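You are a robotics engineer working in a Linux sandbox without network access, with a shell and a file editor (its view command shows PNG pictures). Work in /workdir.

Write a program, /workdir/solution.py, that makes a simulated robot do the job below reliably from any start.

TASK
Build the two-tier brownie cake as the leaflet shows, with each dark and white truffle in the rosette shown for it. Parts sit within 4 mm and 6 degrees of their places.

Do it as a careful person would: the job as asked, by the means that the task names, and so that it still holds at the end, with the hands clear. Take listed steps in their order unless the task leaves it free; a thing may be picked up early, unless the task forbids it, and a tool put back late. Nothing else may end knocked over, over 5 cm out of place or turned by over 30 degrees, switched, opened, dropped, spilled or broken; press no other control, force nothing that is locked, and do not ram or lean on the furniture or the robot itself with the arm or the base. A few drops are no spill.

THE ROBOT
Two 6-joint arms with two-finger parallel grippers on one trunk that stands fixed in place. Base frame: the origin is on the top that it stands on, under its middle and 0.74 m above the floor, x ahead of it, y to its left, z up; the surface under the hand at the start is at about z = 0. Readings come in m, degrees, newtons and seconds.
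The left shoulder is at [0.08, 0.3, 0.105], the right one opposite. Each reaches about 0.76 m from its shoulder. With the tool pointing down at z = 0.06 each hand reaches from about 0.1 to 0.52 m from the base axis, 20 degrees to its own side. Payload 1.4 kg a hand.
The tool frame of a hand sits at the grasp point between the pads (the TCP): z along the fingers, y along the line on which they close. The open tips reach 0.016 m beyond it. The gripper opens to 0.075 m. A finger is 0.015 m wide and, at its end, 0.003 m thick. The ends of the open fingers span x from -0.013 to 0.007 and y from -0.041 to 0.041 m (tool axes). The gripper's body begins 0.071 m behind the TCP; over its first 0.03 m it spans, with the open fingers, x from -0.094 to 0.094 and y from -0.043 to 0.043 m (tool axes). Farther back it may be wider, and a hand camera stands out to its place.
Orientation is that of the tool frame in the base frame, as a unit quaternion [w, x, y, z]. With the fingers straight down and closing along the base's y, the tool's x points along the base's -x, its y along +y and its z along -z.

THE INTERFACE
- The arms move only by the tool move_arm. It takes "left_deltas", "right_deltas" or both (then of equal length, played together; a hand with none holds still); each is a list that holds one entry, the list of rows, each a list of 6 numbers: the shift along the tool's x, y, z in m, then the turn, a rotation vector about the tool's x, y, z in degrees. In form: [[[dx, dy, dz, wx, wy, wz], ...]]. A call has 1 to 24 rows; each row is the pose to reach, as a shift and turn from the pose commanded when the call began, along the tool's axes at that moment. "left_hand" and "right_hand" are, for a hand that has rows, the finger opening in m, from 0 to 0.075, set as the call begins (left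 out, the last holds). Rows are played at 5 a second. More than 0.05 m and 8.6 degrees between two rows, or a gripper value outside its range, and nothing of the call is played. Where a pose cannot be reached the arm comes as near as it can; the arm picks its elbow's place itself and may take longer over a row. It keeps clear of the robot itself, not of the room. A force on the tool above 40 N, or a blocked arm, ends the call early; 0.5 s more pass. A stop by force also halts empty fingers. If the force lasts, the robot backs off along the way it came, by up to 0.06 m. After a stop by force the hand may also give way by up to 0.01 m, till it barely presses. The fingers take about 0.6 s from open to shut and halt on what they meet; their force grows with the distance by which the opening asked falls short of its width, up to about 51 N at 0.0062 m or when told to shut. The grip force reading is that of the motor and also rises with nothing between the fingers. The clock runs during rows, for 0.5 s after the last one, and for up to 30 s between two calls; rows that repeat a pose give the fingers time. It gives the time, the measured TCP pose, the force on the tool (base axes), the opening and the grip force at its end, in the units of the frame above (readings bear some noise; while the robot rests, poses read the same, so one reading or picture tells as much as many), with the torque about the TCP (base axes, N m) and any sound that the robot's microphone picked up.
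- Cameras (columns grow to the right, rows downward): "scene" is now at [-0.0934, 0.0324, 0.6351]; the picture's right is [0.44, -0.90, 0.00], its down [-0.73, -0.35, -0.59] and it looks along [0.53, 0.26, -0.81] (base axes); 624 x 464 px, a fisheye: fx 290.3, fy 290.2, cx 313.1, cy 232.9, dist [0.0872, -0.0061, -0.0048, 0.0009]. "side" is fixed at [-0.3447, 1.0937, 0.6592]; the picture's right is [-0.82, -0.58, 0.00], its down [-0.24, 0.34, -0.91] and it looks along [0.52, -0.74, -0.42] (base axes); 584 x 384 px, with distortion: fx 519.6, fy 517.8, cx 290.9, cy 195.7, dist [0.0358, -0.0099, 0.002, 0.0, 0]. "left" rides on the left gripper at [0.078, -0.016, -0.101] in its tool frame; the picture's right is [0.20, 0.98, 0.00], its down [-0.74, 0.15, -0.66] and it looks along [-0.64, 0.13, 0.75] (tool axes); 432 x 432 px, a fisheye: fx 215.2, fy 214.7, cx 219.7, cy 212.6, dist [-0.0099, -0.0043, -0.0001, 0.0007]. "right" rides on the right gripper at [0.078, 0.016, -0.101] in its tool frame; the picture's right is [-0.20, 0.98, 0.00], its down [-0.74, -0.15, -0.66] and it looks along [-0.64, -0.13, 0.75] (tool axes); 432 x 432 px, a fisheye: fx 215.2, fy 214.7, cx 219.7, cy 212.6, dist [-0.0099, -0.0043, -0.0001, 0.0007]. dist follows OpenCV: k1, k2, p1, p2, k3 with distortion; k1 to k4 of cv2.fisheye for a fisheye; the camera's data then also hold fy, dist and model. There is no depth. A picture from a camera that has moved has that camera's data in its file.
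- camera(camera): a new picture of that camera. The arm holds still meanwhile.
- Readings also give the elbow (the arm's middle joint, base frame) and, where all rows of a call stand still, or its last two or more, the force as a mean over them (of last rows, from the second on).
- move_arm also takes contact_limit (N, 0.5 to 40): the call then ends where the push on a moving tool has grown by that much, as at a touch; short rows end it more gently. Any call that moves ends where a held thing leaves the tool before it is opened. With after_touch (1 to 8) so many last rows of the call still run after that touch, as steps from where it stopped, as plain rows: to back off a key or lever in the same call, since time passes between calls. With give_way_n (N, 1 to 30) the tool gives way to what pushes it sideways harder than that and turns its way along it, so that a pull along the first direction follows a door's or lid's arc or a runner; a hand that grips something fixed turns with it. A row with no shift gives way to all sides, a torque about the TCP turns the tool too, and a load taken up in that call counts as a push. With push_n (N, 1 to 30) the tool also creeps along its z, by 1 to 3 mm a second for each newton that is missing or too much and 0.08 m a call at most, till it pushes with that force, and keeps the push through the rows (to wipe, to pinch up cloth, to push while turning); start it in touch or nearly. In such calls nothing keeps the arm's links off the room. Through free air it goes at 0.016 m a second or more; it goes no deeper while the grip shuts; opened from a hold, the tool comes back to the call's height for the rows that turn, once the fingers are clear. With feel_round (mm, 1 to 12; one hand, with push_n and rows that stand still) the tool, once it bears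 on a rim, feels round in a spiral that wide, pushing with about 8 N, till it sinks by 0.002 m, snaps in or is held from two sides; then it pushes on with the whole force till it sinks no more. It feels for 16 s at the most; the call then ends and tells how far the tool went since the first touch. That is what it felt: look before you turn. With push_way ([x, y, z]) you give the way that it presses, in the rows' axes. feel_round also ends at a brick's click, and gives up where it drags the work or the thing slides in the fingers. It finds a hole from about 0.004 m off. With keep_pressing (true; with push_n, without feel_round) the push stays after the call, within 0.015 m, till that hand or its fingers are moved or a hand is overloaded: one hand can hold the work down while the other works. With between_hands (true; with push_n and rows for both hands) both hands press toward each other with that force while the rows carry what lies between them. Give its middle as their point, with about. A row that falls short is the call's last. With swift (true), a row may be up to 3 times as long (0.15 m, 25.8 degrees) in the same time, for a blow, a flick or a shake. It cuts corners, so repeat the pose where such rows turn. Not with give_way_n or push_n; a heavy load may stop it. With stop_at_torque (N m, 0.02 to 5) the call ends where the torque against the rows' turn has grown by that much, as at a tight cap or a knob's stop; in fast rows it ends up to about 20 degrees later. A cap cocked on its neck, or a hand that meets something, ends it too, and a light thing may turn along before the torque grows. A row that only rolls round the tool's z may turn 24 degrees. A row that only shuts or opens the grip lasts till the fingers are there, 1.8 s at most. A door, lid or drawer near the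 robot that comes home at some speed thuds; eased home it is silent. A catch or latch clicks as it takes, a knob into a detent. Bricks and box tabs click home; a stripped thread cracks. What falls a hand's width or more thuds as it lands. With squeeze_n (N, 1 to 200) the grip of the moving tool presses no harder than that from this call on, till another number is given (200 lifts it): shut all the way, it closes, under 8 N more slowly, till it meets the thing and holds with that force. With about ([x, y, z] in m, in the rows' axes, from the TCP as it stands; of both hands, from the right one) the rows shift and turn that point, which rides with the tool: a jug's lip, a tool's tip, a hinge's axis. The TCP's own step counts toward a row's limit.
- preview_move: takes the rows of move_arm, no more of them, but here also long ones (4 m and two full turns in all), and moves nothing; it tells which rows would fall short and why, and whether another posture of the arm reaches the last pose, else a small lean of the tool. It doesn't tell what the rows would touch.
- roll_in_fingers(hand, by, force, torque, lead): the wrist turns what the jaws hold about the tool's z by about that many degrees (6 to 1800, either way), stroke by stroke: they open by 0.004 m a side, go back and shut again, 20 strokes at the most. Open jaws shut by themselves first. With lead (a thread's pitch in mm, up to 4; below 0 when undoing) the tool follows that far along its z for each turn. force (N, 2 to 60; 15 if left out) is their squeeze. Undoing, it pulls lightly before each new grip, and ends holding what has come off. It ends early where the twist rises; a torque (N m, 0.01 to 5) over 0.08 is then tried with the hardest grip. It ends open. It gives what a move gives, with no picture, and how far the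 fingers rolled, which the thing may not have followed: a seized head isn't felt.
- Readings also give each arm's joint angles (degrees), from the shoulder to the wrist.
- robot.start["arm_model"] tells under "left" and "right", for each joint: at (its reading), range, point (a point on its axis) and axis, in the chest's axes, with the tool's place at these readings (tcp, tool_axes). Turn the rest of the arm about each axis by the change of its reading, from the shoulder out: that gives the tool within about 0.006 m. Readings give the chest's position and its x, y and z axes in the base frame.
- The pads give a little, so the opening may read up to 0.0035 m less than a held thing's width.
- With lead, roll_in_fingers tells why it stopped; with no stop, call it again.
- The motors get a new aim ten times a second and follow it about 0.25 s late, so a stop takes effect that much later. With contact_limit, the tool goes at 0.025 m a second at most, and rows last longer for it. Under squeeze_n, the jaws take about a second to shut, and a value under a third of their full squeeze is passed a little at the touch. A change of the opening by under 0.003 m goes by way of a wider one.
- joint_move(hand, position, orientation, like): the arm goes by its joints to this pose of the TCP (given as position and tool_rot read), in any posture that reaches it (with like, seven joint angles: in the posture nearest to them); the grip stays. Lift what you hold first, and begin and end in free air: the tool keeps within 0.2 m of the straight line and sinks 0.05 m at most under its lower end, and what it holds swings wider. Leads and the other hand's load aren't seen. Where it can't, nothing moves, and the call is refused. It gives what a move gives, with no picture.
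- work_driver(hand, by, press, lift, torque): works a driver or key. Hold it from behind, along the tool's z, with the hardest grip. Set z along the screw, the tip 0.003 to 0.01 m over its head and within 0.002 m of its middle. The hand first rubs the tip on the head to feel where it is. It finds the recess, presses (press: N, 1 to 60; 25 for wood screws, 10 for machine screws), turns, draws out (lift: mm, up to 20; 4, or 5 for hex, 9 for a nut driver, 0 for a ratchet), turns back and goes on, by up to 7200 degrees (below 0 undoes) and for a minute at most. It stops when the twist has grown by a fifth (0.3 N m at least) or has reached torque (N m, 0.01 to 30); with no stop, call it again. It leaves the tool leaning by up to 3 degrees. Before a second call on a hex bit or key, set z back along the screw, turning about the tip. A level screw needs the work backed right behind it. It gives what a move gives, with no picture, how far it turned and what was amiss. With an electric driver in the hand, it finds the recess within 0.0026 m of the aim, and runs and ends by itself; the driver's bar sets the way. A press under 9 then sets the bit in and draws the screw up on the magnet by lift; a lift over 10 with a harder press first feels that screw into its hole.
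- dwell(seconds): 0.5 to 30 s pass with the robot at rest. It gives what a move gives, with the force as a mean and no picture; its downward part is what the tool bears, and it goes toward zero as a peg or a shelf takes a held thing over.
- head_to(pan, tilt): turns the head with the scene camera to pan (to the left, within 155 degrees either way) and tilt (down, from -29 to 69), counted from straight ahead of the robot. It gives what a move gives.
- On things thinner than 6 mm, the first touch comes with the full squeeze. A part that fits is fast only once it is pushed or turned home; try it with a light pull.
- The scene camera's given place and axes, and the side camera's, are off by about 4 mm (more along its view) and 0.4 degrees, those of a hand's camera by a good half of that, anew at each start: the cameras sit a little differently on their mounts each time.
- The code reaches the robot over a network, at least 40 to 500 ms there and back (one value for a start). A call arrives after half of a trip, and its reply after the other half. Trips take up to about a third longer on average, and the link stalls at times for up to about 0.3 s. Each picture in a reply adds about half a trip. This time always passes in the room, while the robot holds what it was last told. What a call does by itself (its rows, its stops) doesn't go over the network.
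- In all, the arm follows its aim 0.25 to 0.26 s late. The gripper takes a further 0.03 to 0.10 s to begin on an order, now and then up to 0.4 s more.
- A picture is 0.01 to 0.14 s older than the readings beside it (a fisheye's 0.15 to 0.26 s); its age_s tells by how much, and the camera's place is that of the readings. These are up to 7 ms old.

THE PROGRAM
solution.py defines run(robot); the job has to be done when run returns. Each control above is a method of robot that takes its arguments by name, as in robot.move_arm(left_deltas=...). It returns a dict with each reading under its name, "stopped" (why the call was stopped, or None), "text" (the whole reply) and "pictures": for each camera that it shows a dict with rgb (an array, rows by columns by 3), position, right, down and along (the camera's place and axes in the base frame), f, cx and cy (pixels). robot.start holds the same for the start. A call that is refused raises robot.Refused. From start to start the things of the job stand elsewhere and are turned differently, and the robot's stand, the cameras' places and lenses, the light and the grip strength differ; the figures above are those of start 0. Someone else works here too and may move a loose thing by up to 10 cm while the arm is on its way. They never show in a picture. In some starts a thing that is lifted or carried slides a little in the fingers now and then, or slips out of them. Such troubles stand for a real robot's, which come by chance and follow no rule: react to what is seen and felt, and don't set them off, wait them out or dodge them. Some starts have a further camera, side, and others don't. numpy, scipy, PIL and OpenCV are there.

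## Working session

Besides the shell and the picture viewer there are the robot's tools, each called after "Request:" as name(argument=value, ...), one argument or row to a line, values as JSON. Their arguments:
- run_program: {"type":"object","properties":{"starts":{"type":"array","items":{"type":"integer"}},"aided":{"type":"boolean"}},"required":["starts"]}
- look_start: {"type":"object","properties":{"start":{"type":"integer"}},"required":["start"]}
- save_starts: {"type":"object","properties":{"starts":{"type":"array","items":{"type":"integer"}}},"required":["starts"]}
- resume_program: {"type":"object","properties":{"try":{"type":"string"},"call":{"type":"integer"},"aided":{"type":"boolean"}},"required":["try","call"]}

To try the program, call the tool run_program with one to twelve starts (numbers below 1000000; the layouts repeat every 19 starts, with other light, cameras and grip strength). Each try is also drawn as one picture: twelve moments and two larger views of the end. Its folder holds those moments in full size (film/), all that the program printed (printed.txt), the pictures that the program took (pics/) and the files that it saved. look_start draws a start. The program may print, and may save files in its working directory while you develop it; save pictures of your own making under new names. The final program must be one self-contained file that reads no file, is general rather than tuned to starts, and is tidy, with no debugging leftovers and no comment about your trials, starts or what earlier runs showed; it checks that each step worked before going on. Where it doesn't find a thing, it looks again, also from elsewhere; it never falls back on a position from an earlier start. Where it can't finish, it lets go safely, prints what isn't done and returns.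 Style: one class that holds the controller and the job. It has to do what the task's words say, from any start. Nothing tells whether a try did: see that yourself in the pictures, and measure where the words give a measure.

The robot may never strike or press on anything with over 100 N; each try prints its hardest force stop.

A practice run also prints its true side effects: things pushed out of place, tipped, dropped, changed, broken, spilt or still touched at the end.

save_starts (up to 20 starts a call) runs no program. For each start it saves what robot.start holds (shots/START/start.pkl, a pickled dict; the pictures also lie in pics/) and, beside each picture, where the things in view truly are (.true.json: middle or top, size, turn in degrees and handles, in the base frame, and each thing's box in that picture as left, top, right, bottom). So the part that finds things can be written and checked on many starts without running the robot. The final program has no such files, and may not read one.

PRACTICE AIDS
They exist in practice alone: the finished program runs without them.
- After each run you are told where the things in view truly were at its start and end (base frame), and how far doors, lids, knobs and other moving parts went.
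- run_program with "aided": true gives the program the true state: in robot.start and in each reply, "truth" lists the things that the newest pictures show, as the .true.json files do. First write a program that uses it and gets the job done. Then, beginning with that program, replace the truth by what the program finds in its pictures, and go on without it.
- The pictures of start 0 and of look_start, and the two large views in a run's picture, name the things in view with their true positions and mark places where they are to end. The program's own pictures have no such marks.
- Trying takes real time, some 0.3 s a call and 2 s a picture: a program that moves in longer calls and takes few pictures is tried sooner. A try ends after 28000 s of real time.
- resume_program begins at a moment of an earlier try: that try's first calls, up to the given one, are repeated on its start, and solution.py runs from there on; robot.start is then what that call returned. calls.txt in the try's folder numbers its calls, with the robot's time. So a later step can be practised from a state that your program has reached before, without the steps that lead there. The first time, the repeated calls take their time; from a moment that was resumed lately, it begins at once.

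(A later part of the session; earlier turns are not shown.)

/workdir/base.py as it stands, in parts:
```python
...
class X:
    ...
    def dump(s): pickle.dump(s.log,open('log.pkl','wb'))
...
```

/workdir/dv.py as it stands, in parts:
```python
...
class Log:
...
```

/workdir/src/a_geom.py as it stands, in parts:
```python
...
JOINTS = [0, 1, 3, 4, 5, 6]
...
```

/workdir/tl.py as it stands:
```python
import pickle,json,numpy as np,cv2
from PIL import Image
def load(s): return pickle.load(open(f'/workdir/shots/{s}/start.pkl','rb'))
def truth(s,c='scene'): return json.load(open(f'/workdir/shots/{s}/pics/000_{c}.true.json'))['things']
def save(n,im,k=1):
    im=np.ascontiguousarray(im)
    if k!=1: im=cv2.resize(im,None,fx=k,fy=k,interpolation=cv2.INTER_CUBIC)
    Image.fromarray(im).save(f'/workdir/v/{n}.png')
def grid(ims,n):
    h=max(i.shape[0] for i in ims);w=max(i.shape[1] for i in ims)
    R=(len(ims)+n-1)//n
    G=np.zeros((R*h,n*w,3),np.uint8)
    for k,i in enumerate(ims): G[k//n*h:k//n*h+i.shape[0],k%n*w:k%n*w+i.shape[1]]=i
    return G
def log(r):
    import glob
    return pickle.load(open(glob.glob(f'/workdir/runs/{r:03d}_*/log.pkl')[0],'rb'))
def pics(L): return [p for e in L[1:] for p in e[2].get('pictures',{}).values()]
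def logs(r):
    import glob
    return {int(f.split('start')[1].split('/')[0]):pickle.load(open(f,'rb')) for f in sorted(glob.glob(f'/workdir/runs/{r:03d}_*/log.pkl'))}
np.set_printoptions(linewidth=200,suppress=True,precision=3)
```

```bash
cd /workdir; ./sd 17 57 3 390 425; echo; ./sd 17 57 3 50 72; cat dv2.py; cat vm.py; cat dv.py
```

```text
[390] see coffee sponge layer [0.1 0.2 -0.4 -0 -0 0.2] s0.93 h1.00 chi 1
[392] see coffee sponge layer [0.1 -0.1 -0.6 -0 -0 -0] s0.92 h1.00 chi 2
[396] at grasp [2.7 -0.2 1.2 0.2 -0.6 0.1]
[399] NOTE stopped in row 6 (right hand): the held thing left the tool; the commanded pose is now the measured one []
[399] TROUBLE the right arm stopped: stopped in row 6 (right hand): the held thing left the tool; the commanded pose is now the measured one
[406] found coffee sponge layer [486.7 -322.4 -0.1] m1.00 s1.00 h1.00
[406] === coffee sponge layer right pitch 32.0 cost 5.0
[410] see coffee sponge layer [0 -0.2 -0.6 -0.1 -0.1 0] s0.95 h1.00 chi 3
[412] see coffee sponge layer [0.1 -0.6 -0.3 -0 -0 0.1] s0.92 h1.00 chi 2
[416] at grasp [-1 -0.3 1.3 -0 0.1 0]
[422] load [-1.7 -0.3 2.1 0.7 0.4 -0] s0.77 h0.88 w58.3 TRUE [6 -5 -2] tilt 0 yaw 31.0
[422] load [-0.6 -0.4 1.5 0.5 0.2 -0.1] s0.79 h0.87 w58.3 TRUE [5 -6 -2] tilt 0 yaw 31.0
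[422] see tier plate [-0.1 -0.6 2.2 -0.2 -0.1 -0.5] s0.83 h0.70 chi -1
[424] load [-0.6 -0.6 1.1 -0.1 0.2 -0.1] s0.85 h0.88 w58.3 TRUE [4 -6 -1] tilt 1 yaw 30.0
[424] load [-0.4 -0.7 1 -0 0.2 -0.1] s0.84 h0.88 w58.3 TRUE [4 -6 -1] tilt 1 yaw 30.0
[424] see tier plate [0.3 -0.9 2.2 -0.2 0.2 -0.2] s0.89 h0.56 chi -1
[424] lu [-0.1 -0.7 0 -0 1.1 0.6] h 3.5 [-0 0.4 0 0 1.3 4.5]
[425] lu [-0.7 -0.6 0 -0.7 -0.1 5.3] h 4.3 [0 0.3 0.2 0 0 0.3]

[53] see pillar [-0 0 -0.4 -0 -0.1 0] s0.99 h0.68 chi 1
[55] see pillar [0.2 -0.5 0.3 0 -0.1 -0.1] s0.99 h0.65 chi 1
[59] at grasp [-1.1 0.1 -2.7 -0.1 0.7 0.1]
[65] load [-3.6 -0.1 -0.7 -0.1 1.8 0] s1.00 h0.50 w13.9 TRUE [4 -2 -2] tilt 1 yaw -160.0
[65] load [-0.2 0.4 -5.3 0.2 0.1 0] s1.00 h0.51 w13.9 TRUE [3 -2 3] tilt 1 yaw -160.0
[65] SLID 5.274617097846254
[65] see cake [0.4 -0.4 0.1 0 -0.1 0] s0.88 h0.90 chi 2
[67] load [-0.1 0 0.1 -0 -0.1 -0] s1.00 h0.51 w13.9 TRUE [3 -2 3] tilt 2 yaw -160.0
[67] load [-0.1 0 0.1 -0.1 0 -0] s1.00 h0.51 w13.9 TRUE [3 -2 3] tilt 2 yaw -160.0
[67] see cake [0.2 -0.1 0.1 0 -0 0.1] s0.85 h0.86 chi 1
[67] lu [0.1 1 0 0.1 0.2 0] h 11.3 [0 2.3 0 0 0 -0.9]
[68] lu [-0.2 0.1 0 -0 0.4 0.8] h 5.2 [0 1.1 0 0 0 0]
[69] sunk [3.3 -0.9 29]
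[70] down [3.5 -1 24.1]
[71] down [3.3 -1.5 18.1]
[72] down [3.2 -1.6 11.7]
from dv import *
class Refused(Exception): pass
class Off(CakeBuilder):
    level=1
    def say(s,*a,level=1):
        if level<=s.level: print(*a)
    def call(s,control,**k): return dict(pictures=s.pics)
def off(st):
    s=tl.load(st); b=Off(Record(start=s,Refused=Refused)); b.pics=s['pictures']; return b
def truths(st):
    TT={}
    for c in('scene','side','left','right'):
        try: TT.update({(t['name'],tuple(t['centre'])):t for t in tl.truth(st,c)})
        except Exception: pass
    return list(TT.values())
def draw(b,v,k=1.5):
    im=cv2.resize(v.rgb,None,fx=k,fy=k,interpolation=cv2.INTER_CUBIC); m=cv2.resize(v.blind,im.shape[1::-1],interpolation=0)>0; im[m]=im[m]*[.8,.8,1]
    for t in b.things:
        if t.T is not None:
            for p in outline(v,t.kind,t.T,b.bodies(t),1.5*MM).pixels: cv2.circle(im,tuple(((p*k+(k-1)/2)*16).astype(int).tolist()),10,(0,255,0),-1,cv2.LINE_AA,4)
    return im
def report(b,TT):
    o=''
    for t in b.things:
        if t.T is None: o+=' -'+t.kind.name[:5]*(t.base is None); continue
        C=[x for x in TT if NAMES.get(x['name']) is t.kind]
        if C:
            x=min(C,key=lambda x:np.linalg.norm(x['centre'][:2]-t.T[:2,3])); e=np.linalg.norm(x['centre'][:2]-t.T[:2,3])*1e3; y=wrapped(x['yaw']-heading(t.T[:3,0]))*(t.kind in(CAKE,PLAQUE))
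            o+=' %d'%e if e<22 and abs(y)<5 else ' BAD-%s(%d,%d)'%(t.kind.name[:5],e,y)
    return o
def logged(b,L,i):
    d=L.views[i]; c=L.calls[i-1]
    for a,x in zip(b.arms,c['arms']): a.q=x['q']; a.errors=x['errors']; a.width=[k['reply'][a.name+'_grip_width'] for k in L.calls[:i] if a.name+'_grip_width' in k['reply']][-1]
    G=d['T'] if d['arm'] else d['source']; name=d['arm'] or 'scene'
    b.pics={name:dict(rgb=d['rgb'],f=d['focus'][0],fy=d['focus'][1],cx=d['centre'][0],cy=d['centre'][1],dist=list(d['bend'][3::-1]),position=G[:3,3],right=G[:3,0],down=G[:3,1],along=G[:3,2])}
    if not d['arm']: return b.look()
    a=b.arms[d['arm']=='right']; a.mount=d['mount']; keep=b.locate; b.locate=lambda *x:None; a.q=d['source']; v=b.look(a); b.locate=keep; return v
def filled(st):
    b=off(st); TT=truths(st%19)+truths(st%19+19); C=np.array([t['centre'] for t in TT if t['name']=='pink candle'][0])*[1,1,0]
    b.the(HOLDER).T=pose(C); b.the(RACK).T=pose(C+[.075,.61,0]); b.the(LEAFLET).T=upright(C+[.165,.345,0],0)
    for s in (st%19,st%19+19):
        o=off(s); o.review(o.look())
        if o.the(LEAFLET).T is not None: b.the(LEAFLET).T=o.the(LEAFLET).T
    for t in TT:
        k=NAMES.get(t['name']); T=upright(np.array(t['centre'])*[1,1,0],t['yaw'])
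        if k and not any(x.kind is k and x.T is not None and np.linalg.norm(x.T[:3,3]-T[:3,3])<.01 for x in b.things):
            f=[x for x in b.things if x.kind is k and x.T is None and x.base is None]
            if f: f[0].T=T
    b.settle()
    for a in b.arms: a.calibrated=True; a.q=PARKED.copy()
    return b
def restored(L,st,i):
    "builder with the state of the log at call i"
    b=off(st%19); c=L.calls[i-1]; d=L.views[max(j for j in L.views if j<=i)]
    for t,x in zip(b.things,d['things']): t.T=x[1]; t.base=None; t.site=STEPS[0] if x[4] else None
    for a,x in zip(b.arms,c['arms']):
        a.q=x['q']; a.errors=x['errors']; a.calibrated=True; a.width=[k['reply'][a.name+'_grip_width'] for k in L.calls[:i] if a.name+'_grip_width' in k['reply']][-1]
        if x['held']: a.held=b.the(KINDS[x['held']]); a.held.T=None; a.grip=a.taken=x['grip']
    return b
from dv2 import *
import sys
# vm.py run start id:kind ...
L=Log(int(sys.argv[1]),int(sys.argv[2])); ims=[]
for a in sys.argv[3:]:
    a=a.split(':'); i=int(a[0]); i=min(L.views,key=lambda j:abs(j-i))
    if len(a)==1: r=L.views[i]['rgb']; r=r[::-1,::-1] if L.views[i]['arm'] else r[40:464,100:524]; im=cv2.resize(r,(312,312),interpolation=cv2.INTER_AREA); cv2.putText(im,str(i),(2,12),0,.42,(255,255,0),1); ims.append(im); continue
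    ms=[m for m in L.matches if m['views'][0][0]==i and m['kind'].startswith(a[1])]; ms=ms if len(a)>2 and a[2]=='*' else [ms[int(a[2]) if len(a)>2 and a[2] else -1]]
    for m in ms: ims.append(over(L.mv(m)[0],KINDS[m['kind']],m['T'],m['bodies'],312,text='%d %s s%.2f h%.2f'%(i,m['kind'][:7],m['score'],m['share']),margin=m['margin'],pad=float(a[3]) if len(a)>3 else 1.4,gamma=.85))
save('m',grid(ims,min(6,len(ims))))
import glob,pickle,sys
exec(''.join(open(f).read() for f in sorted(glob.glob('/workdir/src/[a-z]_*.py'))))
import tl; from tl import save,grid
KINDS={k.name:k for k in(RACK,HOLDER,LEAFLET,SOCKETS,CAKE,PILLAR,PLATE,BROWNIE,COFFEE,ICED,CANDLE,PLAQUE,DARK,WHITE)}
class Log:
    def __init__(s,r,st=None):
        f=sorted(glob.glob(f'/workdir/runs/{r:03d}_start{"*" if st is None else st}/log.pkl'))[0]; s.L=pickle.load(open(f,'rb')); s.dir=f[:-8]
        s.calls=[e[1] for e in s.L if e[0]=='call']; s.views={e[1]['id']:e[1] for e in s.L if e[0]=='view'}; s.matches=[e[1] for e in s.L if e[0]=='match']
        for m in s.matches: m['bodies']=[Record(planes=b[0].astype(float),middle=b[1],radius=b[2]) if type(b) is tuple else b for b in m['bodies']]
    def view(s,i,T=None,bodies=None):
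        v=s.views[i]; rgb=v['rgb']
        return Record(id=i,rgb=rgb,tone=cv2.GaussianBlur(rgb.astype(np.float32),(0,0),.7),blind=np.unpackbits(v['blind'])[:rgb[...,0].size].reshape(rgb.shape[:2]),T=v['T'] if T is None else T,
            focus=v['focus'],centre=v['centre'],bend=v['bend'],bodies=(hand_bodies(v['tool'],v['width']) if v['arm'] else []) if bodies is None else bodies,tool=v['tool'],name=v['arm'],source=v['source'],hue=hues(cv2.GaussianBlur(rgb.astype(np.float32),(0,0),.7),v.get('grey',128)))
    def mv(s,m): return [s.view(*a) for a in m['views']]
    def redo(s,m,**k):
        a={n:m[n] for n in('guess','doubt','bodies','reach','spins','pivot','margin')}; a.update(k); return match(s.mv(m),KINDS[m['kind']],**a)
def over(v,sort,T,bodies=(),size=320,flip=True,text='',dots=True,pad=1.25,margin=1.5*MM,gamma=.75):
    P=carry(T,np.vstack([o[0] for o in sort.outlines]) if sort is not CAKE else lathe((100,55))); u=project(v,P); c=(u.min(0)+u.max(0))/2; r=max(np.ptp(u,axis=0).max()/2*pad,14); k=size/2/r*(-1 if flip and v.name else 1)
    A=np.array([[k,0,size/2-k*c[0]],[0,k,size/2-k*c[1]]]); im=cv2.warpAffine((255*(v.rgb/255.)**gamma).astype(np.uint8),A,(size,size),flags=cv2.INTER_CUBIC)
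    if dots:
        try:
            for p in outline(v,sort,T,list(bodies),margin).pixels: cv2.circle(im,tuple(((p-c)*k*16+size*8).astype(int).tolist()),14,(0,255,0),-1,cv2.LINE_AA,4)
        except Exception as e: pass
    cv2.putText(im,text,(2,12),0,.42,(255,255,0),1,cv2.LINE_AA); return im
def show(L,ms,name='m',n=6,size=300,**k):
    ims=[]
    for m in ms:
        v=L.mv(m)[-1]; ims.append(over(v,KINDS[m['kind']],m['T'],m['bodies'],size,text='%d %s s%.2f h%.2f'%(v.id,m['kind'][:7],m['score'],m['share']),margin=m['margin'],**k))
    save(name,grid(ims,n))
NAMES = {'glazed brownie cake': CAKE, 'cake pillar': PILLAR, 'tier plate': PLATE, 'brownie layer': BROWNIE, 'coffee sponge layer': COFFEE,
         'iced top layer': ICED, 'pink candle': CANDLE, 'chocolate plaque': PLAQUE, 'dark truffle': DARK, 'white truffle': WHITE}

def offline(st):
    s=tl.load(st%19); b=CakeBuilder(Record(start=s)); TT=[]
    for c in('scene','side','left','right'):
        try: TT+=tl.truth(st%19,c)
        except Exception: pass
    fill(b,TT)
    for a in b.arms: a.mount=inverse(a.reading)@camera_pose(s['pictures'][a.name])
    return b
def replay_view(b,L,i):
    v=L.view(i); d=L.views[i]; v.arm=None if d['arm'] is None else b.arms[d['arm']=='right']
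    if v.arm: v.arm.mount=d['mount']; v.arm.width=d['width']
    b.refresh(v); return v
```

```bash
cd /workdir; ./sd 17 53 3 470 550; ls runs/017_start53 runs/017_start53/film; tail -30 runs/017_start53/calls.txt | cut -c1-200
```

```text
[471] see tier plate [-1.3 -0.2 1.9 -0.1 -0 0] s0.91 h0.59 chi -1
[471] CHECK coffee sponge layer [0.5 -0.1 -1.3 -0.2 0 -0.6] s0.88 h0.76 TRUE [1 -0 -2] tilt 0 yaw 61.0
[471] === iced top layer right pitch 40.0 cost 6.2
[476] see iced top layer [-0.4 0.1 0.1 -0.1 0.1 0.1] s0.70 h1.00 chi 1
[478] see iced top layer [-0.3 0.1 0.2 -0.1 0 0.1] s0.67 h1.00 chi 1
[480] at grasp [-0.7 -0.2 0.4 0 0 -0.1]
[486] load [0.1 0.4 0.1 -0.3 -0.7 0.1] s0.52 h0.87 w58.1 TRUE [-2 -3 -0] tilt 1 yaw -110.0
[486] load [0.4 0.4 -3.5 0 -0.3 0.1] s0.43 h0.90 w58.1 TRUE [-2 -3 3] tilt 1 yaw -110.0
[486] see tier plate [0.1 -0.6 1.8 -0.4 0.2 -0.6] s0.91 h0.59 chi -1
[488] load [-0.6 0.4 0.2 -0.5 -0.2 0.1] s0.47 h0.91 w58.1 TRUE [-0 -2 -1] tilt 1 yaw -111.0
[488] load [0.3 -0.4 -7.7 -0.3 -0.2 -0.1] s0.57 h0.93 w58.1 TRUE [-2 -3 6] tilt 1 yaw -111.0
[488] SLID 7.660987701977151
[488] see tier plate [-1.1 -1.4 2.9 -0.5 0.4 -0.6] s0.93 h0.50 chi -1
[488] lu [0.6 1.7 0 -0.1 0.2 0.2] h -5.2 [-0 -0.5 0 -0.4 0 0.1]
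[489] lu [0.9 3.1 0 -0.1 0.2 0.3] h -0.7 [-0 0.1 0 -0.7 0 0.5]
[490] lu [-0.2 1.4 0 -0.6 0 0.8] h 2.6 [0 0.4 0 -0.2 0 0.8]
[491] lu [-0.1 0.6 0 -1 -0.2 1.4] h 4.1 [-0 0.5 0 -0.1 0 0.3]
[492] lu [-0.1 0.4 0 -1.1 -0.3 1.5] h 5.1 [-0 0.6 0 0 0 0.2]
[493] sunk [0.7 0.7 -1.1]
[494] down [0.2 1.3 -5]
[494] seat [0.2 1.3 -5]
[499] see tier plate [-1.3 -1.3 2.4 -0.4 0.2 -0.2] s0.91 h0.53 chi -1
[499] CHECK iced top layer [2.2 2.7 -0 0 -0.3 -0.2] s0.63 h1.00 TRUE [1 -1 -1] tilt 0 yaw -111.0
[499] === candle right pitch 40.0 cost 4.0
[502] see candle [-0 -0.7 -0.5 0 0 -0.2] s0.89 h0.94 chi 4
[504] see candle [1.1 -0.3 -1 0 -0 0.1] s0.87 h0.93 chi 7
[506] at grasp [0 0 -0.3 -0.2 -0.2 -0]
[512] load [0.3 0.3 0 -0 -0 0.1] s0.73 h0.52 w9.4 TRUE [-2 -3 1] tilt 1 yaw -42.0
[512] load [0.1 0.3 -2.6 0 -0 0.1] s0.84 h0.56 w9.4 TRUE [-2 -3 4] tilt 1 yaw -42.0
[512] see iced top layer [2.4 2.7 1.3 0.2 -0 -0.5] s0.88 h0.82 chi -1
[514] load [2.2 0.1 1.3 -0.1 -1.4 0] s0.83 h0.50 w9.4 TRUE [-2 -4 -1] tilt 1 yaw -43.0
[514] load [0.1 0.4 -4.5 0.1 -0 0.1] s0.77 h0.59 w9.4 TRUE [-1 -3 5] tilt 1 yaw -43.0
[514] see iced top layer [1.2 2.5 2.6 -0.1 0.1 -0.1] s0.67 h0.90 chi -1
[514] lu [-1 -1.9 0 -1.5 0.5 0.1] h 9.2 [-0 0.6 0.6 0 0 0.1]
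[515] lu [-0.7 -0.3 0 -1.9 0.7 0.2] h 5.5 [-0 0.5 0.2 0 0 0.4]
[516] lu [-0.5 0.5 0 -1.8 0.5 0.5] h 6.3 [0 0.7 0 0 0 0.5]
[517] lu [0.1 0.1 0 -2 0.2 1.1] h 6.4 [0 0.8 0 0 0 0]
[518] sunk [-0 -1 13.8]
[518] BLOCKED [-0 -1 13.8]
[520] load [0.7 -0.1 0.1 -0.2 -0.1 0] s0.90 h0.51 w9.4 TRUE [-2 -5 0] tilt 0 yaw -43.0
[520] see iced top layer [1.2 3.1 1 0.1 0.1 0.3] s0.87 h0.81 chi -1
[522] load [-0.6 0.1 -0.4 0 0.4 0] s0.87 h0.51 w9.4 TRUE [-2 -5 0] tilt 1 yaw -42.0
[522] load [-0 0 -0.7 0 0 0] s0.87 h0.51 w9.4 TRUE [-2 -5 0] tilt 1 yaw -42.0
[522] see iced top layer [1.1 2.8 2.2 -0 0.1 -0.9] s0.72 h0.89 chi -1
[522] lu [1 -0.5 0 -0.1 -0.2 -1.3] h 9.6 [-0 1.1 0 0 0 -0.9]
[523] lu [0.1 -0 0 0.2 0.2 -2] h 4.8 [-0 0.6 0 0 0 -0.1]
[524] sunk [0.4 0.3 7.8]
[525] down [0.6 -0.1 0.8]
[526] down [0.9 0.2 -3.1]
[526] seat [0.9 0.2 -3.1]
[529] TROUBLE the right arm cannot reach there
[531] TROUBLE the right arm cannot reach there
[533] TROUBLE the right arm cannot reach there
[535] TROUBLE the right arm cannot reach there
[537] TROUBLE the right arm cannot reach there
[539] TROUBLE the right arm cannot reach there
[541] TROUBLE the right arm cannot reach there
[543] TROUBLE the right arm cannot reach there
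[545] TROUBLE the right arm cannot reach there
[547] TROUBLE the right arm cannot reach there
[547] cpu 58
runs/017_start53:
calls.txt
film
film.png
log.pkl
pics
printed.txt
said.txt
solution.py

runs/017_start53/film:
00_0s.png
01_33s.png
02_71s.png
03_108s.png
04_163s.png
05_230s.png
06_366s.png
07_511s.png
08_669s.png
09_781s.png
10_914s.png
11_1021s.png
518 988.9 s move_arm
519 990.6 s move_arm
520 990.7 s camera
521 992.9 s move_arm
522 993.0 s camera
523 994.6 s move_arm
524 996.4 s move_arm
525 998.2 s move_arm
526 999.8 s move_arm
527 1000.6 s move_arm
528 1002.0 s move_arm
529 1003.4 s move_arm
530 1004.4 s move_arm
531 1005.4 s move_arm
532 1006.4 s move_arm
533 1007.4 s move_arm
534 1008.4 s move_arm
535 1009.4 s move_arm
536 1010.4 s move_arm
537 1011.3 s move_arm
538 1012.3 s move_arm
539 1013.3 s move_arm
540 1014.3 s move_arm
541 1015.3 s move_arm
542 1016.3 s move_arm
543 1017.3 s move_arm
544 1018.3 s move_arm
545 1019.2 s move_arm
546 1020.2 s move_arm
547 1021.2 s move_arm
```

```bash
cd /workdir; ./sd 17 60 3 355 380; cat > t25.py <<'E'
from dv2 import *
np.set_printoptions(linewidth=200,suppress=True,precision=1)
import sys
L=Log(int(sys.argv[1]),int(sys.argv[2]))
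for c in L.calls[int(sys.argv[3])-1:int(sys.argv[4])]:
    r=c['reply']; a=c['args']; n='left' if 'left_deltas' in a or a.get('camera')=='left' or a.get('hand')=='left' else 'right'; x=c['arms'][n=='right']
    print(c['n'],c['control'][:6],n[0],len(a.get(n+'_deltas',[[]])[0]),'hand',a.get(n+'_hand'),'q',x['q'],'tool',x['tool'][:3,3]*1e3,'w',r.get(n+'_grip_width'),'F',r.get(n+'_force'),'gf',r.get(n+'_grip_force'),x['held'])
E
python t25.py 17 60 358 367; python t25.py 17 57 394 402;  python t25.py 17 53 524 531; python t25.py 17 43 254 261;  python t25.py 17 43 412 424
```

```text
[359] see cake [-0.2 0.1 -0.4 -0.1 0 -0] s0.94 h0.32 chi 4
[359] CHECK tier plate [0 -0.5 1.8 0.3 0 -0.9] s0.93 h1.00 TRUE [2 0 0] tilt 0 yaw 150.0
[359] === brownie layer left pitch 24.0 cost 4.6
[363] see brownie layer [0.1 0.1 0.3 -0 0 0] s0.92 h1.00 chi 1
[364] NOTE stopped in row 5 (left hand): the force on the tool passed its limit at 40 N (the readings are from after the stop); the commanded pose is now the measured one
[364] TROUBLE the left arm stopped: stopped in row 5 (left hand): the force on the tool passed its limit at 40 N (the readings are from after the stop); the commanded pos
[366] TROUBLE the left arm cannot reach there
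[367] TROUBLE the left arm cannot reach there
[368] TROUBLE the left arm cannot reach there
[369] TROUBLE the left arm cannot reach there
[370] TROUBLE the left arm cannot reach there
[371] TROUBLE the left arm cannot reach there
[372] TROUBLE the left arm cannot reach there
[373] TROUBLE the left arm cannot reach there
[374] TROUBLE the left arm cannot reach there
[377] cpu 25
358 move_a l 7 hand None q [43.7 15.  68.2 73.4 93.9  4.4] tool [340.5  52.5 203.1] w 0.0241 F [-3.6, 3.4, -4.0] gf 0.1 None
359 camera l 0 hand None q [43.7 15.  68.2 73.4 93.9  4.4] tool [340.5  52.5 203.1] w None F None gf None None
360 move_a l 24 hand None q [-1.9 51.9 30.5 61.6 91.  -3.3] tool [626.1 323.3 130.7] w 0.0241 F [-5.4, -1.4, -2.6] gf 0.0 None
361 move_a l 9 hand None q [-1.9 57.2 32.  60.6 91.  -3.5] tool [626.2 324.2  75.3] w 0.0241 F [-5.7, 0.4, -1.2] gf 0.1 None
362 move_a l 2 hand 0.075 q [-1.9 58.8 29.5 61.5 91.  -3.5] tool [628.8 324.4  72. ] w 0.075 F [-7.8, -0.9, -2.1] gf 0.0 None
363 camera l 0 hand None q [-1.9 58.8 29.5 61.5 91.  -3.5] tool [628.8 324.4  72. ] w None F None gf None None
364 move_a l 5 hand None q [-1.9 64.1 27.1 63.5 91.2 -3.3] tool [623.4 325.   33.1] w 0.0746 F [-9.9, -1.0, -1.2] gf 0.1 None
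365 joint_ l 0 hand None q [-1.9 65.2 27.1 63.5 91.2 -3.3] tool [622.  325.1  23.4] w 0.0749 F [7.8, -0.4, 1.1] gf 0.0 None
366 move_a l 2 hand 0.075 q [-1.8 64.3 28.2 62.8 91.2 -3.3] tool [622.5 324.7  26.9] w 0.0749 F [-5.5, -0.5, -1.1] gf 0.1 None
367 move_a l 2 hand 0.075 q [-1.8 65.2 27.  63.5 91.2 -3.3] tool [622.4 324.4  24.1] w 0.0749 F [7.8, 0.0, 3.0] gf 0.0 None
394 move_a r 5 hand None q [ -3.6  19.5 109.8  18.9  87.   -5.5] tool [ 480.  -317.1   22.6] w 0.075 F [-1.0, 0.3, 6.2] gf 0.1 None
395 move_a r 4 hand None q [ -3.6  19.8 109.4  18.8  87.   -5.6] tool [ 482.4 -317.2   23.1] w 0.075 F [-6.0, 0.7, 1.4] gf 0.1 None
396 move_a r 4 hand None q [ -3.7  19.9 109.6  17.9  86.8  -5.6] tool [ 484.4 -317.1   22.9] w 0.075 F [-0.3, 0.7, 4.7] gf 0.1 None
397 move_a r 7 hand 0.0 q [ -3.7  19.9 109.6  17.9  86.8  -5.6] tool [ 484.7 -317.1   23. ] w 0.0585 F [-1.1, 0.3, -0.7] gf 8.8 None
398 move_a r 5 hand None q [ -3.7  18.5 106.9  22.3  86.8  -5.6] tool [ 484.3 -317.1   40.9] w 0.0585 F [0.4, 0.5, -3.9] gf 8.8 coffee sponge layer
399 move_a r 6 hand None q [ -3.7  16.4 103.1  27.7  86.8  -5.6] tool [ 484.6 -317.1   68.3] w 0.0421 F [0.8, 0.2, 0.3] gf 0.1 coffee sponge layer
400 move_a l 2 hand 0.07300000000000001 q [-12.3 -43.  128.4  45.4  90.1   0. ] tool [277.8 353.8 186.9] w 0.0726 F [0.0, -0.4, -0.6] gf 0.1 None
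401 joint_ r 0 hand None q [ -3.7  16.4 103.1  27.7  86.8  -5.6] tool [ 484.6 -317.1   68.3] w 0.0077 F [0.2, -1.3, -0.8] gf 0.2 coffee sponge layer
402 move_a r 2 hand 0.0 q [ -3.7  16.4 103.1  27.7  86.8  -5.6] tool [ 484.7 -317.1   68.4] w 0.0 F [-1.3, 0.9, -0.9] gf 0.0 coffee sponge layer
524 move_a r 6 hand None q [64.7 33.3 42.4 67.  93.   1.3] tool [273.3 152.8 227.7] w 0.0094 F [-0.1, -1.0, 1.1] gf 8.4 candle
525 move_a r 6 hand None q [64.9 30.9 48.3 63.  94.2  3.2] tool [273.2 152.  220.6] w 0.0094 F [3.2, 7.4, 4.1] gf 8.7 candle
526 move_a r 5 hand None q [64.9 30.  50.8 61.2 94.2  3.2] tool [273.4 152.1 216.6] w 0.0094 F [3.1, 5.8, 4.2] gf 8.2 candle
527 move_a r 1 hand 0.0 q [64.9 30.  50.9 61.  94.3  3.2] tool [273.7 152.4 216.6] w 0.0094 F [1.5, 2.2, 2.0] gf 8.3 candle
528 move_a r 4 hand 0.024 q [64.9 30.  50.9 61.  94.3  3.2] tool [273.7 152.4 216.6] w 0.0244 F [0.8, 1.3, 2.0] gf 0.1 None
529 move_a r 3 hand None q [64.9 31.8 44.7 65.  94.3  3.2] tool [273.8 152.9 231. ] w 0.0244 F [-2.0, -5.7, -4.9] gf 0.1 None
530 move_a l 2 hand 0.07300000000000001 q [-12.3 -42.5 128.4  45.1  89.5  -0.4] tool [286.3 348.2 189.1] w 0.0735 F [-0.3, -0.2, -1.1] gf 0.0 None
531 move_a r 2 hand 0.024 q [64.9 31.8 44.8 65.  94.3  3.2] tool [273.7 152.8 230.5] w 0.0244 F [-0.1, -1.1, -1.6] gf 0.1 None
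254 camera l 0 hand None q [  5.1   7.7 100.9  68.9  97.6  37.3] tool [341.7 262.5 106. ] w None F None gf None None
255 move_a l 24 hand None q [24.5 29.2 61.  72.3 94.8 16.8] tool [444.  111.6 158.5] w 0.0383 F [-6.2, 3.6, -2.6] gf 0.1 None
256 move_a l 23 hand None q [42.3 61.2 22.7 75.3 92.2 -2.5] tool [450.1 -67.6  81.6] w 0.0383 F [0.3, 1.1, 1.6] gf 0.0 None
257 move_a l 2 hand 0.046 q [42.3 61.9 21.8 75.6 92.1 -2.6] tool [450.5 -68.4  79.4] w 0.0464 F [1.0, -1.2, 2.2] gf 0.2 None
258 camera l 0 hand None q [42.3 61.9 21.8 75.6 92.1 -2.6] tool [450.5 -68.4  79.4] w None F None gf None None
259 move_a l 2 hand 0.046 q [42.3 62.2 22.1 75.8 92.1 -2.6] tool [448.6 -67.3  72.8] w 0.0464 F [-0.6, 0.8, 0.4] gf 0.0 None
260 move_a r 2 hand 0.075 q [-12.6 -43.2 128.3  44.9  90.6  -0.5] tool [ 278.7 -360.   189.2] w 0.0751 F [-0.2, -1.1, -0.7] gf 0.0 None
261 move_a l 24 hand None q [21.4 21.8 63.7 64.3 91.3 -1.5] tool [465.9 131.1 208.2] w 0.0464 F [3.1, -1.8, 2.7] gf 0.0 None
412 move_a l 24 hand None q [32.7 64.6 22.7 55.5 88.7 -5.8] tool [565.3 -41.1  80.3] w 0.0734 F [1.5, -0.2, 0.8] gf 0.0 None
413 move_a l 2 hand None q [32.7 64.6 23.1 55.5 88.7 -5.8] tool [564.6 -40.6  77.9] w 0.0734 F [1.3, -0.9, 1.8] gf 0.0 None
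414 move_a l 2 hand 0.075 q [32.7 64.6 23.2 55.5 88.7 -5.8] tool [564.4 -40.5  77.5] w 0.0734 F [1.4, -0.6, 1.5] gf 0.0 None
415 camera l 0 hand None q [32.7 64.6 23.2 55.5 88.7 -5.8] tool [564.4 -40.5  77.5] w None F None gf None None
416 move_a l 2 hand 0.075 q [32.7 65.6 18.4 56.8 88.7 -5.7] tool [569.  -43.8  93.5] w 0.0734 F [-4.8, 2.4, 0.3] gf 0.1 None
417 move_a l 2 hand 0.075 q [32.7 67.6 16.5 57.9 88.7 -5.7] tool [568.7 -43.4  81.5] w 0.0734 F [2.9, -1.3, -0.6] gf 0.0 None
418 move_a l 2 hand 0.075 q [32.7 67.1 21.  55.8 88.7 -5.7] tool [566.5 -42.   63.6] w 0.0734 F [5.2, -3.3, -0.2] gf 0.1 None
419 move_a l 2 hand 0.075 q [32.7 68.2 17.5 57.7 88.7 -5.7] tool [567.1 -42.5  69.3] w 0.0734 F [1.5, -1.1, 1.0] gf 0.1 None
420 move_a l 2 hand 0.075 q [32.7 66.8 18.8 56.7 88.7 -5.7] tool [568.3 -43.3  78.3] w 0.0734 F [-4.0, 2.9, -0.7] gf 0.1 None
421 move_a l 2 hand 0.075 q [32.7 66.6 16.9 56.4 88.7 -5.7] tool [572.5 -46.2  93.7] w 0.0734 F [-2.3, 1.4, 0.5] gf 0.1 None
422 move_a l 2 hand 0.075 q [32.7 68.9 16.  57.9 88.7 -5.7] tool [569.2 -43.8  72.3] w 0.0734 F [2.8, -1.8, -1.7] gf 0.1 None
423 move_a l 7 hand None q [32.7 60.1 27.7 53.1 88.7 -5.7] tool [563.5 -40.6 100.1] w 0.0734 F [-3.2, 1.9, -1.7] gf 0.1 None
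424 move_a r 2 hand 0.075 q [-12.5 -43.4 127.4  44.9  90.1  -0.2] tool [ 280.4 -358.7  202.1] w 0.0746 F [1.1, 0.1, -0.6] gf 0.0 None
```

```bash
cd /workdir; python vm.py 17 60 359 361 362 363; ls runs/017_start60/film; python - <<'E'
from dv2 import *
L=Log(17,60); print([i for i in L.views if i>350])
E
```

```text
00_0s.png
01_40s.png
02_67s.png
03_107s.png
04_157s.png
05_197s.png
06_280s.png
07_348s.png
08_480s.png
09_658s.png
10_735s.png
11_840s.png
[359, 363]
```

```bash
cd /workdir; cat > t26.py <<'E'
from dv2 import *
np.set_printoptions(linewidth=220,suppress=True,precision=1)
import sys
L=Log(int(sys.argv[1]),int(sys.argv[2]))
for c in L.calls[int(sys.argv[3])-1:int(sys.argv[4])]:
    r=c['reply']; a=c['args']; n='left' if 'left_deltas' in a or a.get('camera')=='left' or a.get('hand')=='left' else 'right'; x=c['arms'][n=='right']
    if n+'_joint angles' in r:
        q=np.array(r[n+'_joint angles']); print(c['n'],'%.1f'%r['time_s'],c['control'][:6],n[0],len(a.get(n+'_deltas',[[]])[0]),'aim',x['aim'],'read',q,'pos',np.array(r[n+'_position'])*1e3,'F',r.get(n+'_force'),[k for k in r if 'reach' in k or 'short' in k])
E
python t26.py 17 60 360 377; python t26.py 17 43 411 424; python t26.py 17 43 255 261; tail -5 runs/017_start60/printed.txt
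```

```text
360 806.8 move_a l 24 aim [-2.2 51.8 30.5 61.  90.5 -3.8] read [-2.1 52.   0.  30.5 61.6 90.9 -3.4] pos [628.  325.7 139. ] F [-5.4, -1.4, -2.6] []
361 809.5 move_a l 9 aim [-2.2 59.1 30.5 61.  90.5 -3.8] read [-2.  57.2  0.  32.  60.5 90.9 -3.6] pos [628.6 325.1  81.7] F [-5.7, 0.4, -1.2] []
362 811.1 move_a l 2 aim [-2.2 59.1 30.5 61.  90.5 -3.8] read [-2.  58.9  0.  29.5 61.6 90.9 -3.6] pos [630.9 325.4  78.5] F [-7.8, -0.9, -2.1] []
364 813.7 move_a l 5 aim [-2.4 66.9 18.  66.9 91.9 -2.3] read [-1.9 64.   0.  27.2 63.5 91.3 -3.2] pos [626.2 324.6  39.5] F [-9.9, -1.0, -1.2] []
365 814.8 joint_ l 0 aim [-1.8 65.2 27.1 63.5 91.3 -3.2] read [-1.8 65.2  0.  27.1 63.5 91.3 -3.2] pos [624.4 323.8  28.5] F [7.8, -0.4, 1.1] []
366 816.0 move_a l 2 aim [-1.6 65.2 26.8 63.6 91.4 -3. ] read [-1.7 64.2  0.  28.2 62.8 91.3 -3.2] pos [625.5 322.6  33.2] F [-5.5, -0.5, -1.1] []
367 817.3 move_a l 2 aim [-1.5 64.2 27.9 62.8 91.5 -2.9] read [-1.6 65.2  0.  27.  63.6 91.3 -3.2] pos [624.9 321.9  29.2] F [7.8, 0.0, 3.0] []
368 818.6 move_a l 2 aim [-1.4 65.2 26.7 63.6 91.4 -2.9] read [-1.6 64.6  0.  28.3 63.  91.3 -3.2] pos [624.  321.4  29.2] F [2.1, 0.6, 0.1] []
369 819.9 move_a l 2 aim [-1.4 64.5 28.  63.  91.4 -2.9] read [-1.5 64.7  0.  27.9 63.2 91.3 -3.2] pos [624.2 321.3  29.4] F [7.9, 1.0, 2.5] []
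370 821.1 move_a l 2 aim [-1.4 64.7 27.6 63.2 91.4 -2.9] read [-1.5 64.7  0.  27.9 63.2 91.3 -3.2] pos [624.1 321.3  29.3] F [7.4, 0.8, 3.2] []
371 822.4 move_a l 2 aim [-1.3 64.7 27.6 63.2 91.5 -2.9] read [-1.5 64.7  0.  28.  63.1 91.4 -3.2] pos [624.1 321.3  29.3] F [6.2, 1.1, 3.4] []
372 823.6 move_a l 2 aim [-1.3 64.7 27.7 63.1 91.5 -2.9] read [-1.5 64.7  0.  28.  63.1 91.4 -3.2] pos [624.1 321.3  29.3] F [6.6, 0.2, 1.9] []
373 824.9 move_a l 2 aim [-1.3 64.7 27.7 63.1 91.5 -2.9] read [-1.5 64.7  0.  28.  63.1 91.4 -3.2] pos [624.  321.3  29.3] F [6.8, 0.9, 2.8] []
374 826.2 move_a l 2 aim [-1.3 64.7 27.7 63.1 91.5 -2.9] read [-1.5 64.6  0.  28.1 63.1 91.4 -3.2] pos [624.  321.3  29.3] F [6.8, 0.7, 3.3] []
375 831.9 move_a l 24 aim [-6.4 18.1 71.3 54.8 90.3 -1.1] read [-6.1 19.4  0.  70.4 55.7 90.9 -1.6] pos [509.4 351.5 192.3] F [6.3, -0.2, 4.1] []
376 837.6 move_a l 24 aim [-12.1 -40.8 126.5  44.8  89.5   0.7] read [-12.1 -40.4   0.  125.7  45.9  89.7   0. ] pos [295.  349.1 194.7] F [1.7, -0.5, 2.8] []
377 840.0 move_a l 8 aim [-12.3 -43.2 128.7  44.4  89.5   0.8] read [-12.4 -42.6   0.  127.7  45.5  89.5   0.2] pos [289.1 348.8 190.2] F [0.9, -0.7, 2.6] []
411 847.4 move_a l 24 aim [26.9 22.4 71.3 50.3 88.8 -6. ] read [26.5 21.8  0.  71.8 49.9 88.6 -5.8] pos [484.5  88.7 174.9] F [-4.9, 3.7, -3.8] []
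412 852.9 move_a l 24 aim [33.3 65.4 24.1 54.7 89.1 -6. ] read [32.9 64.7  0.  22.7 55.5 88.8 -5.7] pos [573.4 -30.9  71.1] F [1.5, -0.2, 0.8] []
413 854.0 move_a l 2 aim [33.3 65.4 24.1 54.7 89.1 -6. ] read [32.9 64.7  0.  23.1 55.5 88.8 -5.7] pos [572.5 -30.4  68.5] F [1.3, -0.9, 1.8] []
414 855.1 move_a l 2 aim [33.3 65.4 24.1 54.7 89.1 -6. ] read [32.9 64.7  0.  23.2 55.5 88.8 -5.7] pos [572.5 -30.4  68.3] F [1.4, -0.6, 1.5] []
416 856.8 move_a l 2 aim [33.  64.4 23.9 54.7 88.6 -5.8] read [32.9 65.7  0.  18.4 56.8 88.7 -5.6] pos [577.4 -33.6  84.6] F [-4.8, 2.4, 0.3] []
417 858.1 move_a l 2 aim [32.9 65.7 18.3 56.6 88.5 -5.7] read [32.8 67.7  0.  16.5 57.9 88.7 -5.6] pos [577.  -33.1  72.9] F [2.9, -1.3, -0.6] []
418 859.2 move_a l 2 aim [32.9 67.8 16.4 57.7 88.4 -5.7] read [32.7 67.   0.  21.  55.7 88.6 -5.6] pos [575.3 -31.   56.7] F [5.2, -3.3, -0.2] []
419 860.3 move_a l 2 aim [32.8 67.  20.9 55.5 88.3 -5.7] read [32.7 68.3  0.  17.5 57.7 88.6 -5.7] pos [576.1 -30.7  61.1] F [1.5, -1.1, 1.0] []
420 861.4 move_a l 2 aim [32.8 68.3 17.4 57.5 88.4 -5.8] read [32.7 66.8  0.  18.8 56.6 88.7 -5.6] pos [577.5 -32.1  71. ] F [-4.0, 2.9, -0.7] []
421 862.5 move_a l 2 aim [32.8 66.8 18.7 56.4 88.4 -5.7] read [32.8 66.5  0.  16.9 56.4 88.7 -5.6] pos [582.2 -35.3  86.2] F [-2.3, 1.4, 0.5] []
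422 863.6 move_a l 2 aim [32.8 66.6 16.8 56.1 88.4 -5.7] read [32.8 68.9  0.  15.9 57.9 88.7 -5.6] pos [577.7 -33.1  63.9] F [2.8, -1.8, -1.7] []
423 865.7 move_a l 7 aim [32.8 59.9 25.5 54.2 88.4 -5.7] read [32.7 60.1  0.  27.7 53.  88.6 -5.6] pos [572.8 -29.4  92.2] F [-3.2, 1.9, -1.7] []
424 866.8 move_a r 2 aim [-12.6 -43.6 127.3  44.8  90.1  -0.4] read [-12.6 -43.4   0.  127.4  44.9  90.1  -0.3] pos [ 289.4 -352.   197. ] F [1.1, 0.1, -0.6] []
255 518.5 move_a l 24 aim [25.  30.4 59.7 72.6 94.1 16.2] read [24.7 29.3  0.  60.9 72.3 94.7 16.7] pos [448.1 123.  151.9] F [-6.2, 3.6, -2.6] []
256 523.8 move_a l 23 aim [42.9 63.1 21.9 75.5 91.4 -3.1] read [42.5 61.3  0.  22.6 75.3 92.1 -2.7] pos [458.4 -53.9  77.5] F [0.3, 1.1, 1.6] []
257 525.0 move_a l 2 aim [42.9 63.1 21.9 75.5 91.4 -3.1] read [42.5 62.   0.  21.7 75.6 92.  -2.7] pos [458.8 -54.7  75.4] F [1.0, -1.2, 2.2] []
259 526.6 move_a l 2 aim [42.6 61.5 23.8 74.8 92.  -2.5] read [42.4 62.2  0.  22.1 75.9 92.  -2.6] pos [457.6 -52.9  71.1] F [-0.6, 0.8, 0.4] []
260 527.7 move_a r 2 aim [-12.4 -43.3 128.1  44.9  90.5  -0.6] read [-12.4 -43.2   0.  128.3  44.9  90.7  -0.6] pos [ 287.8 -352.6  190.1] F [-0.2, -1.1, -0.7] []
261 533.3 move_a l 24 aim [20.9 20.7 64.2 63.  90.5 -0.8] read [21.2 21.7  0.  63.7 64.2 91.2 -1.3] pos [472.7 145.1 199.9] F [3.1, -1.8, 2.7] []
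Not done: brownie layer, coffee sponge layer, iced top layer, candle
1[377 840s] cpu 25 troubles 10 
```

```bash
cd /workdir; cat > t27.py <<'E'
from dv2 import *
import os
np.set_printoptions(linewidth=220,suppress=True,precision=1)
R=[]
for d in sorted(glob.glob('runs/01[3-7]_start*/log.pkl')):
    r,st=int(d[5:8]),int(d.split('start')[1].split('/')[0])
    try: L=Log(r,st)
    except Exception as e: continue
    for c in L.calls:
        rp=c['reply']; a=c['args']
        if c['control']!='move_arm' or rp.get('stopped'): continue
        n='left' if 'left_deltas' in a else 'right'; x=c['arms'][n=='right']; rows=np.array(a[n+'_deltas'][0])
        if len(rows)<3 or np.abs(rows[-1]-rows[-3]).max()>1e-9: continue
        q=np.array(rp[n+'_joint angles'])[JOINTS]; R.append(np.r_[q,x['aim']-q,x['held'] is not None,r,st,c['n']])
R=np.array(R); pickle.dump(R,open('v/R.pkl','wb')); print(len(R))
for lo,hi in zip([10,20,25,30,33,36,40,45,50,60,80,100,120],[20,25,30,33,36,40,45,50,60,80,100,120,150]):
    k=(R[:,2]>=lo)&(R[:,2]<hi)&(R[:,12]==0)
    if k.any(): print(lo,hi,k.sum(),'rms',np.sqrt((R[k,6:12]**2).mean(0)).round(2),'max',np.abs(R[k,6:12]).max(0))
k=R[:,2]<42
print(R[k][np.argsort(R[k,2])][:70][:,[1,2,3,7,8,9,12,13,14,15]])
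E
python t27.py
```

```text
Traceback (most recent call last):
  File "/workdir/t27.py", line 14, in <module>
    q=np.array(rp[n+'_joint angles'])[JOINTS]; R.append(np.r_[q,x['aim']-q,x['held'] is not None,r,st,c['n']])
                                                                           ~^^^^^^^^
KeyError: 'held'
```

```bash
cd /workdir; sed -i "s/x\['held'\] is not None/x.get('held') is not None/" t27.py; python t27.py
```

```text
4287
20 25 3 rms [0.3 2.3 2.8 1.6 0.6 0.4] max [0.4 3.1 4.3 2.4 0.7 0.6]
25 30 4 rms [0.2 1.2 1.5 1.1 0.2 0.2] max [0.3 1.8 2.2 1.8 0.3 0.4]
30 33 4 rms [0.3 1.9 1.4 0.6 0.6 0.5] max [0.5 2.5 1.6 1.1 0.8 0.7]
33 36 6 rms [0.3 2.1 5.6 2.7 0.5 0.5] max [ 0.4  4.2 13.6  6.5  0.8  0.8]
36 40 11 rms [0.3 1.2 0.7 0.7 0.6 0.5] max [0.5 1.7 1.1 1.  1.  1. ]
40 45 26 rms [0.3 1.4 1.1 0.8 0.6 0.6] max [0.6 2.3 2.3 1.8 1.1 1. ]
45 50 58 rms [0.4 2.  3.3 2.3 0.5 0.5] max [ 2.7  8.6 21.7 14.7  1.1  1.3]
50 60 180 rms [0.3 1.4 0.8 0.7 0.5 0.5] max [0.7 6.  1.7 1.4 1.2 0.9]
60 80 573 rms [0.3 1.2 0.8 0.7 0.5 0.5] max [0.6 2.1 2.  2.  1.1 1.1]
80 100 645 rms [0.3 1.  0.8 0.8 0.5 0.5] max [0.8 2.2 2.4 3.2 1.2 2.2]
100 120 560 rms [0.3 0.8 0.7 0.7 0.5 0.5] max [0.7 2.5 2.1 2.5 1.2 1.9]
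120 150 599 rms [0.3 0.6 0.8 0.8 0.5 0.5] max [1.  3.8 3.  4.1 1.3 4.7]
[[ 48.7  20.   66.6   3.1  -4.3   2.4   0.   16.   41.  253. ]
 [ 61.3  22.6  75.3   1.8  -0.7   0.2   0.   17.   43.  256. ]
 [ 51.8  23.9  77.5   1.7  -2.    1.4   0.   17.   43.   37. ]
 [ 39.1  25.4  76.1   1.7  -0.7   1.7   1.   17.   53.  519. ]
 [ 38.   26.1  76.2   1.6  -1.5   1.2   1.   17.   53.  511. ]
 [ 60.4  27.   60.9   0.9   0.1   0.    1.   17.   49.  286. ]
 [ 36.1  27.1  73.7   1.8  -2.1   1.8   0.   17.   55.  485. ]
 [ 53.6  27.6  76.7   0.5   0.4  -0.    0.   13.    9.  126. ]
 [ 60.1  27.7  53.   -0.2  -2.2   1.2   0.   17.   43.  423. ]
 [ 58.3  29.4  70.    1.3   0.1  -0.3   0.   15.   39.  294. ]
 [ 59.6  29.5  58.5   1.3  -0.7   0.7   1.   17.   55.  148. ]
 [ 49.5  30.7  74.2  -1.2  -0.5   0.1   0.   17.   43.   40. ]
 [ 57.2  32.   60.5   1.9  -1.5   0.5   0.   17.   60.  361. ]
 [ 57.8  32.5  57.6   1.8  -1.6   1.1   0.   17.   55.  137. ]
 [ 57.1  32.7  57.    2.5  -1.5   0.5   0.   17.   49.  275. ]
 [ 50.4  33.5  61.    1.1  -0.3   0.2   0.   16.   41.  266. ]
 [ 50.3  34.7  69.8   2.   -2.3   1.7   1.   17.   55.  247. ]
 [ 58.4  35.   55.1   1.3   0.6  -0.8   0.   17.   55.  140. ]
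 [ 49.2  35.4  70.8   0.9   0.1   0.2   0.   13.    9.  141. ]
 [ 48.9  35.6  74.1   1.3  -0.3   0.3   1.   17.   57.  254. ]
 [ 52.1  35.7  70.8  -2.    1.3  -1.    0.   13.    9.  128. ]
 [ 52.2  35.7  63.7   4.2 -13.6   6.5   0.   16.   41.  279. ]
 [ 42.5  35.8  79.3   0.7   0.3  -0.2   0.   15.   39.   37. ]
 [ 57.7  36.3  55.5  -1.4   0.8  -1.    0.   17.   49.  278. ]
 [ 57.9  36.7  47.3   1.1   0.9  -0.7   0.   17.   43.  377. ]
 [ 41.9  37.   78.4   1.4  -1.1   0.9   0.   16.   39.   37. ]
 [ 55.5  37.3  65.8   1.5  -0.9   0.7   1.   16.   39.  241. ]
 [ 42.7  37.6  77.1   1.   -0.3   0.4   0.   16.   39.   39. ]
 [ 48.4  37.8  71.9   1.7  -1.5   0.9   1.   17.   49.  261. ]
 [ 54.3  37.9  66.2   1.7  -1.1   0.7   0.   16.   39.  231. ]
 [ 49.4  38.   66.6   1.1  -0.6   0.5   0.   17.   55.  263. ]
 [ 60.6  38.2  48.    0.7  -2.7   1.5   1.   17.   43.  388. ]
 [ 30.9  38.2  67.5   1.4  -1.7   1.2   1.   17.   55.  470. ]
 [ 38.9  38.4  81.9   1.   -0.5   0.5   0.   13.    0.  164. ]
 [ 56.1  38.9  64.   -1.6   0.1  -0.7   0.   15.   39.  296. ]
 [ 41.5  38.9  77.2  -0.2  -0.6  -0.    0.   15.   39.   39. ]
 [ 54.5  39.1  64.3   1.6  -1.2   0.7   1.   15.   39.  305. ]
 [ 35.6  39.3  80.5   0.7  -0.4   0.8   0.   16.   47.  355. ]
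 [ 52.6  39.3  71.9   0.7   0.4  -0.    1.   17.   49.  180. ]
 [ 47.9  39.4  69.7   1.   -0.2   0.9   0.   17.   57.  267. ]
 [ 44.8  40.2  64.2   1.6  -1.6   1.    1.   17.   40.  128. ]
 [ 44.6  40.3  64.5   1.8  -1.6   0.8   0.   17.   40.  117. ]
 [ 39.8  40.4  76.8   0.8  -0.1   0.2   0.   17.   55.   37. ]
 [ 37.7  40.4  80.7   1.2  -0.8   0.8   0.   13.    0.  162. ]
 [ 51.6  40.7  71.1   0.9  -0.1   0.3   0.   17.   49.  169. ]
 [ 40.7  40.8  74.1   1.   -0.6   0.5   0.   17.   49.   39. ]
 [ 58.1  41.   45.1   1.4   0.4  -1.    0.   17.   43.  380. ]
 [ 35.1  41.2  71.1   1.4  -1.4   0.8   1.   17.   57.  421. ]
 [ 32.9  41.3  67.7   0.9   0.6  -0.8   1.   17.   53.  523. ]
 [ 55.   41.4  62.5   1.1  -0.3  -0.1   0.   16.   39.  233. ]
 [ 28.9  41.4  67.6   1.6  -1.9   1.2   0.   17.   57.  499. ]
 [ 52.3  41.5  62.7   1.1  -0.3   0.2   0.   16.   39.  211. ]
 [ 32.2  41.5  67.6  -1.5   0.4  -0.7   1.   17.   53.  521. ]
 [ 29.2  41.5  67.7   1.1  -0.8   0.8   1.   17.   57.  482. ]]
```

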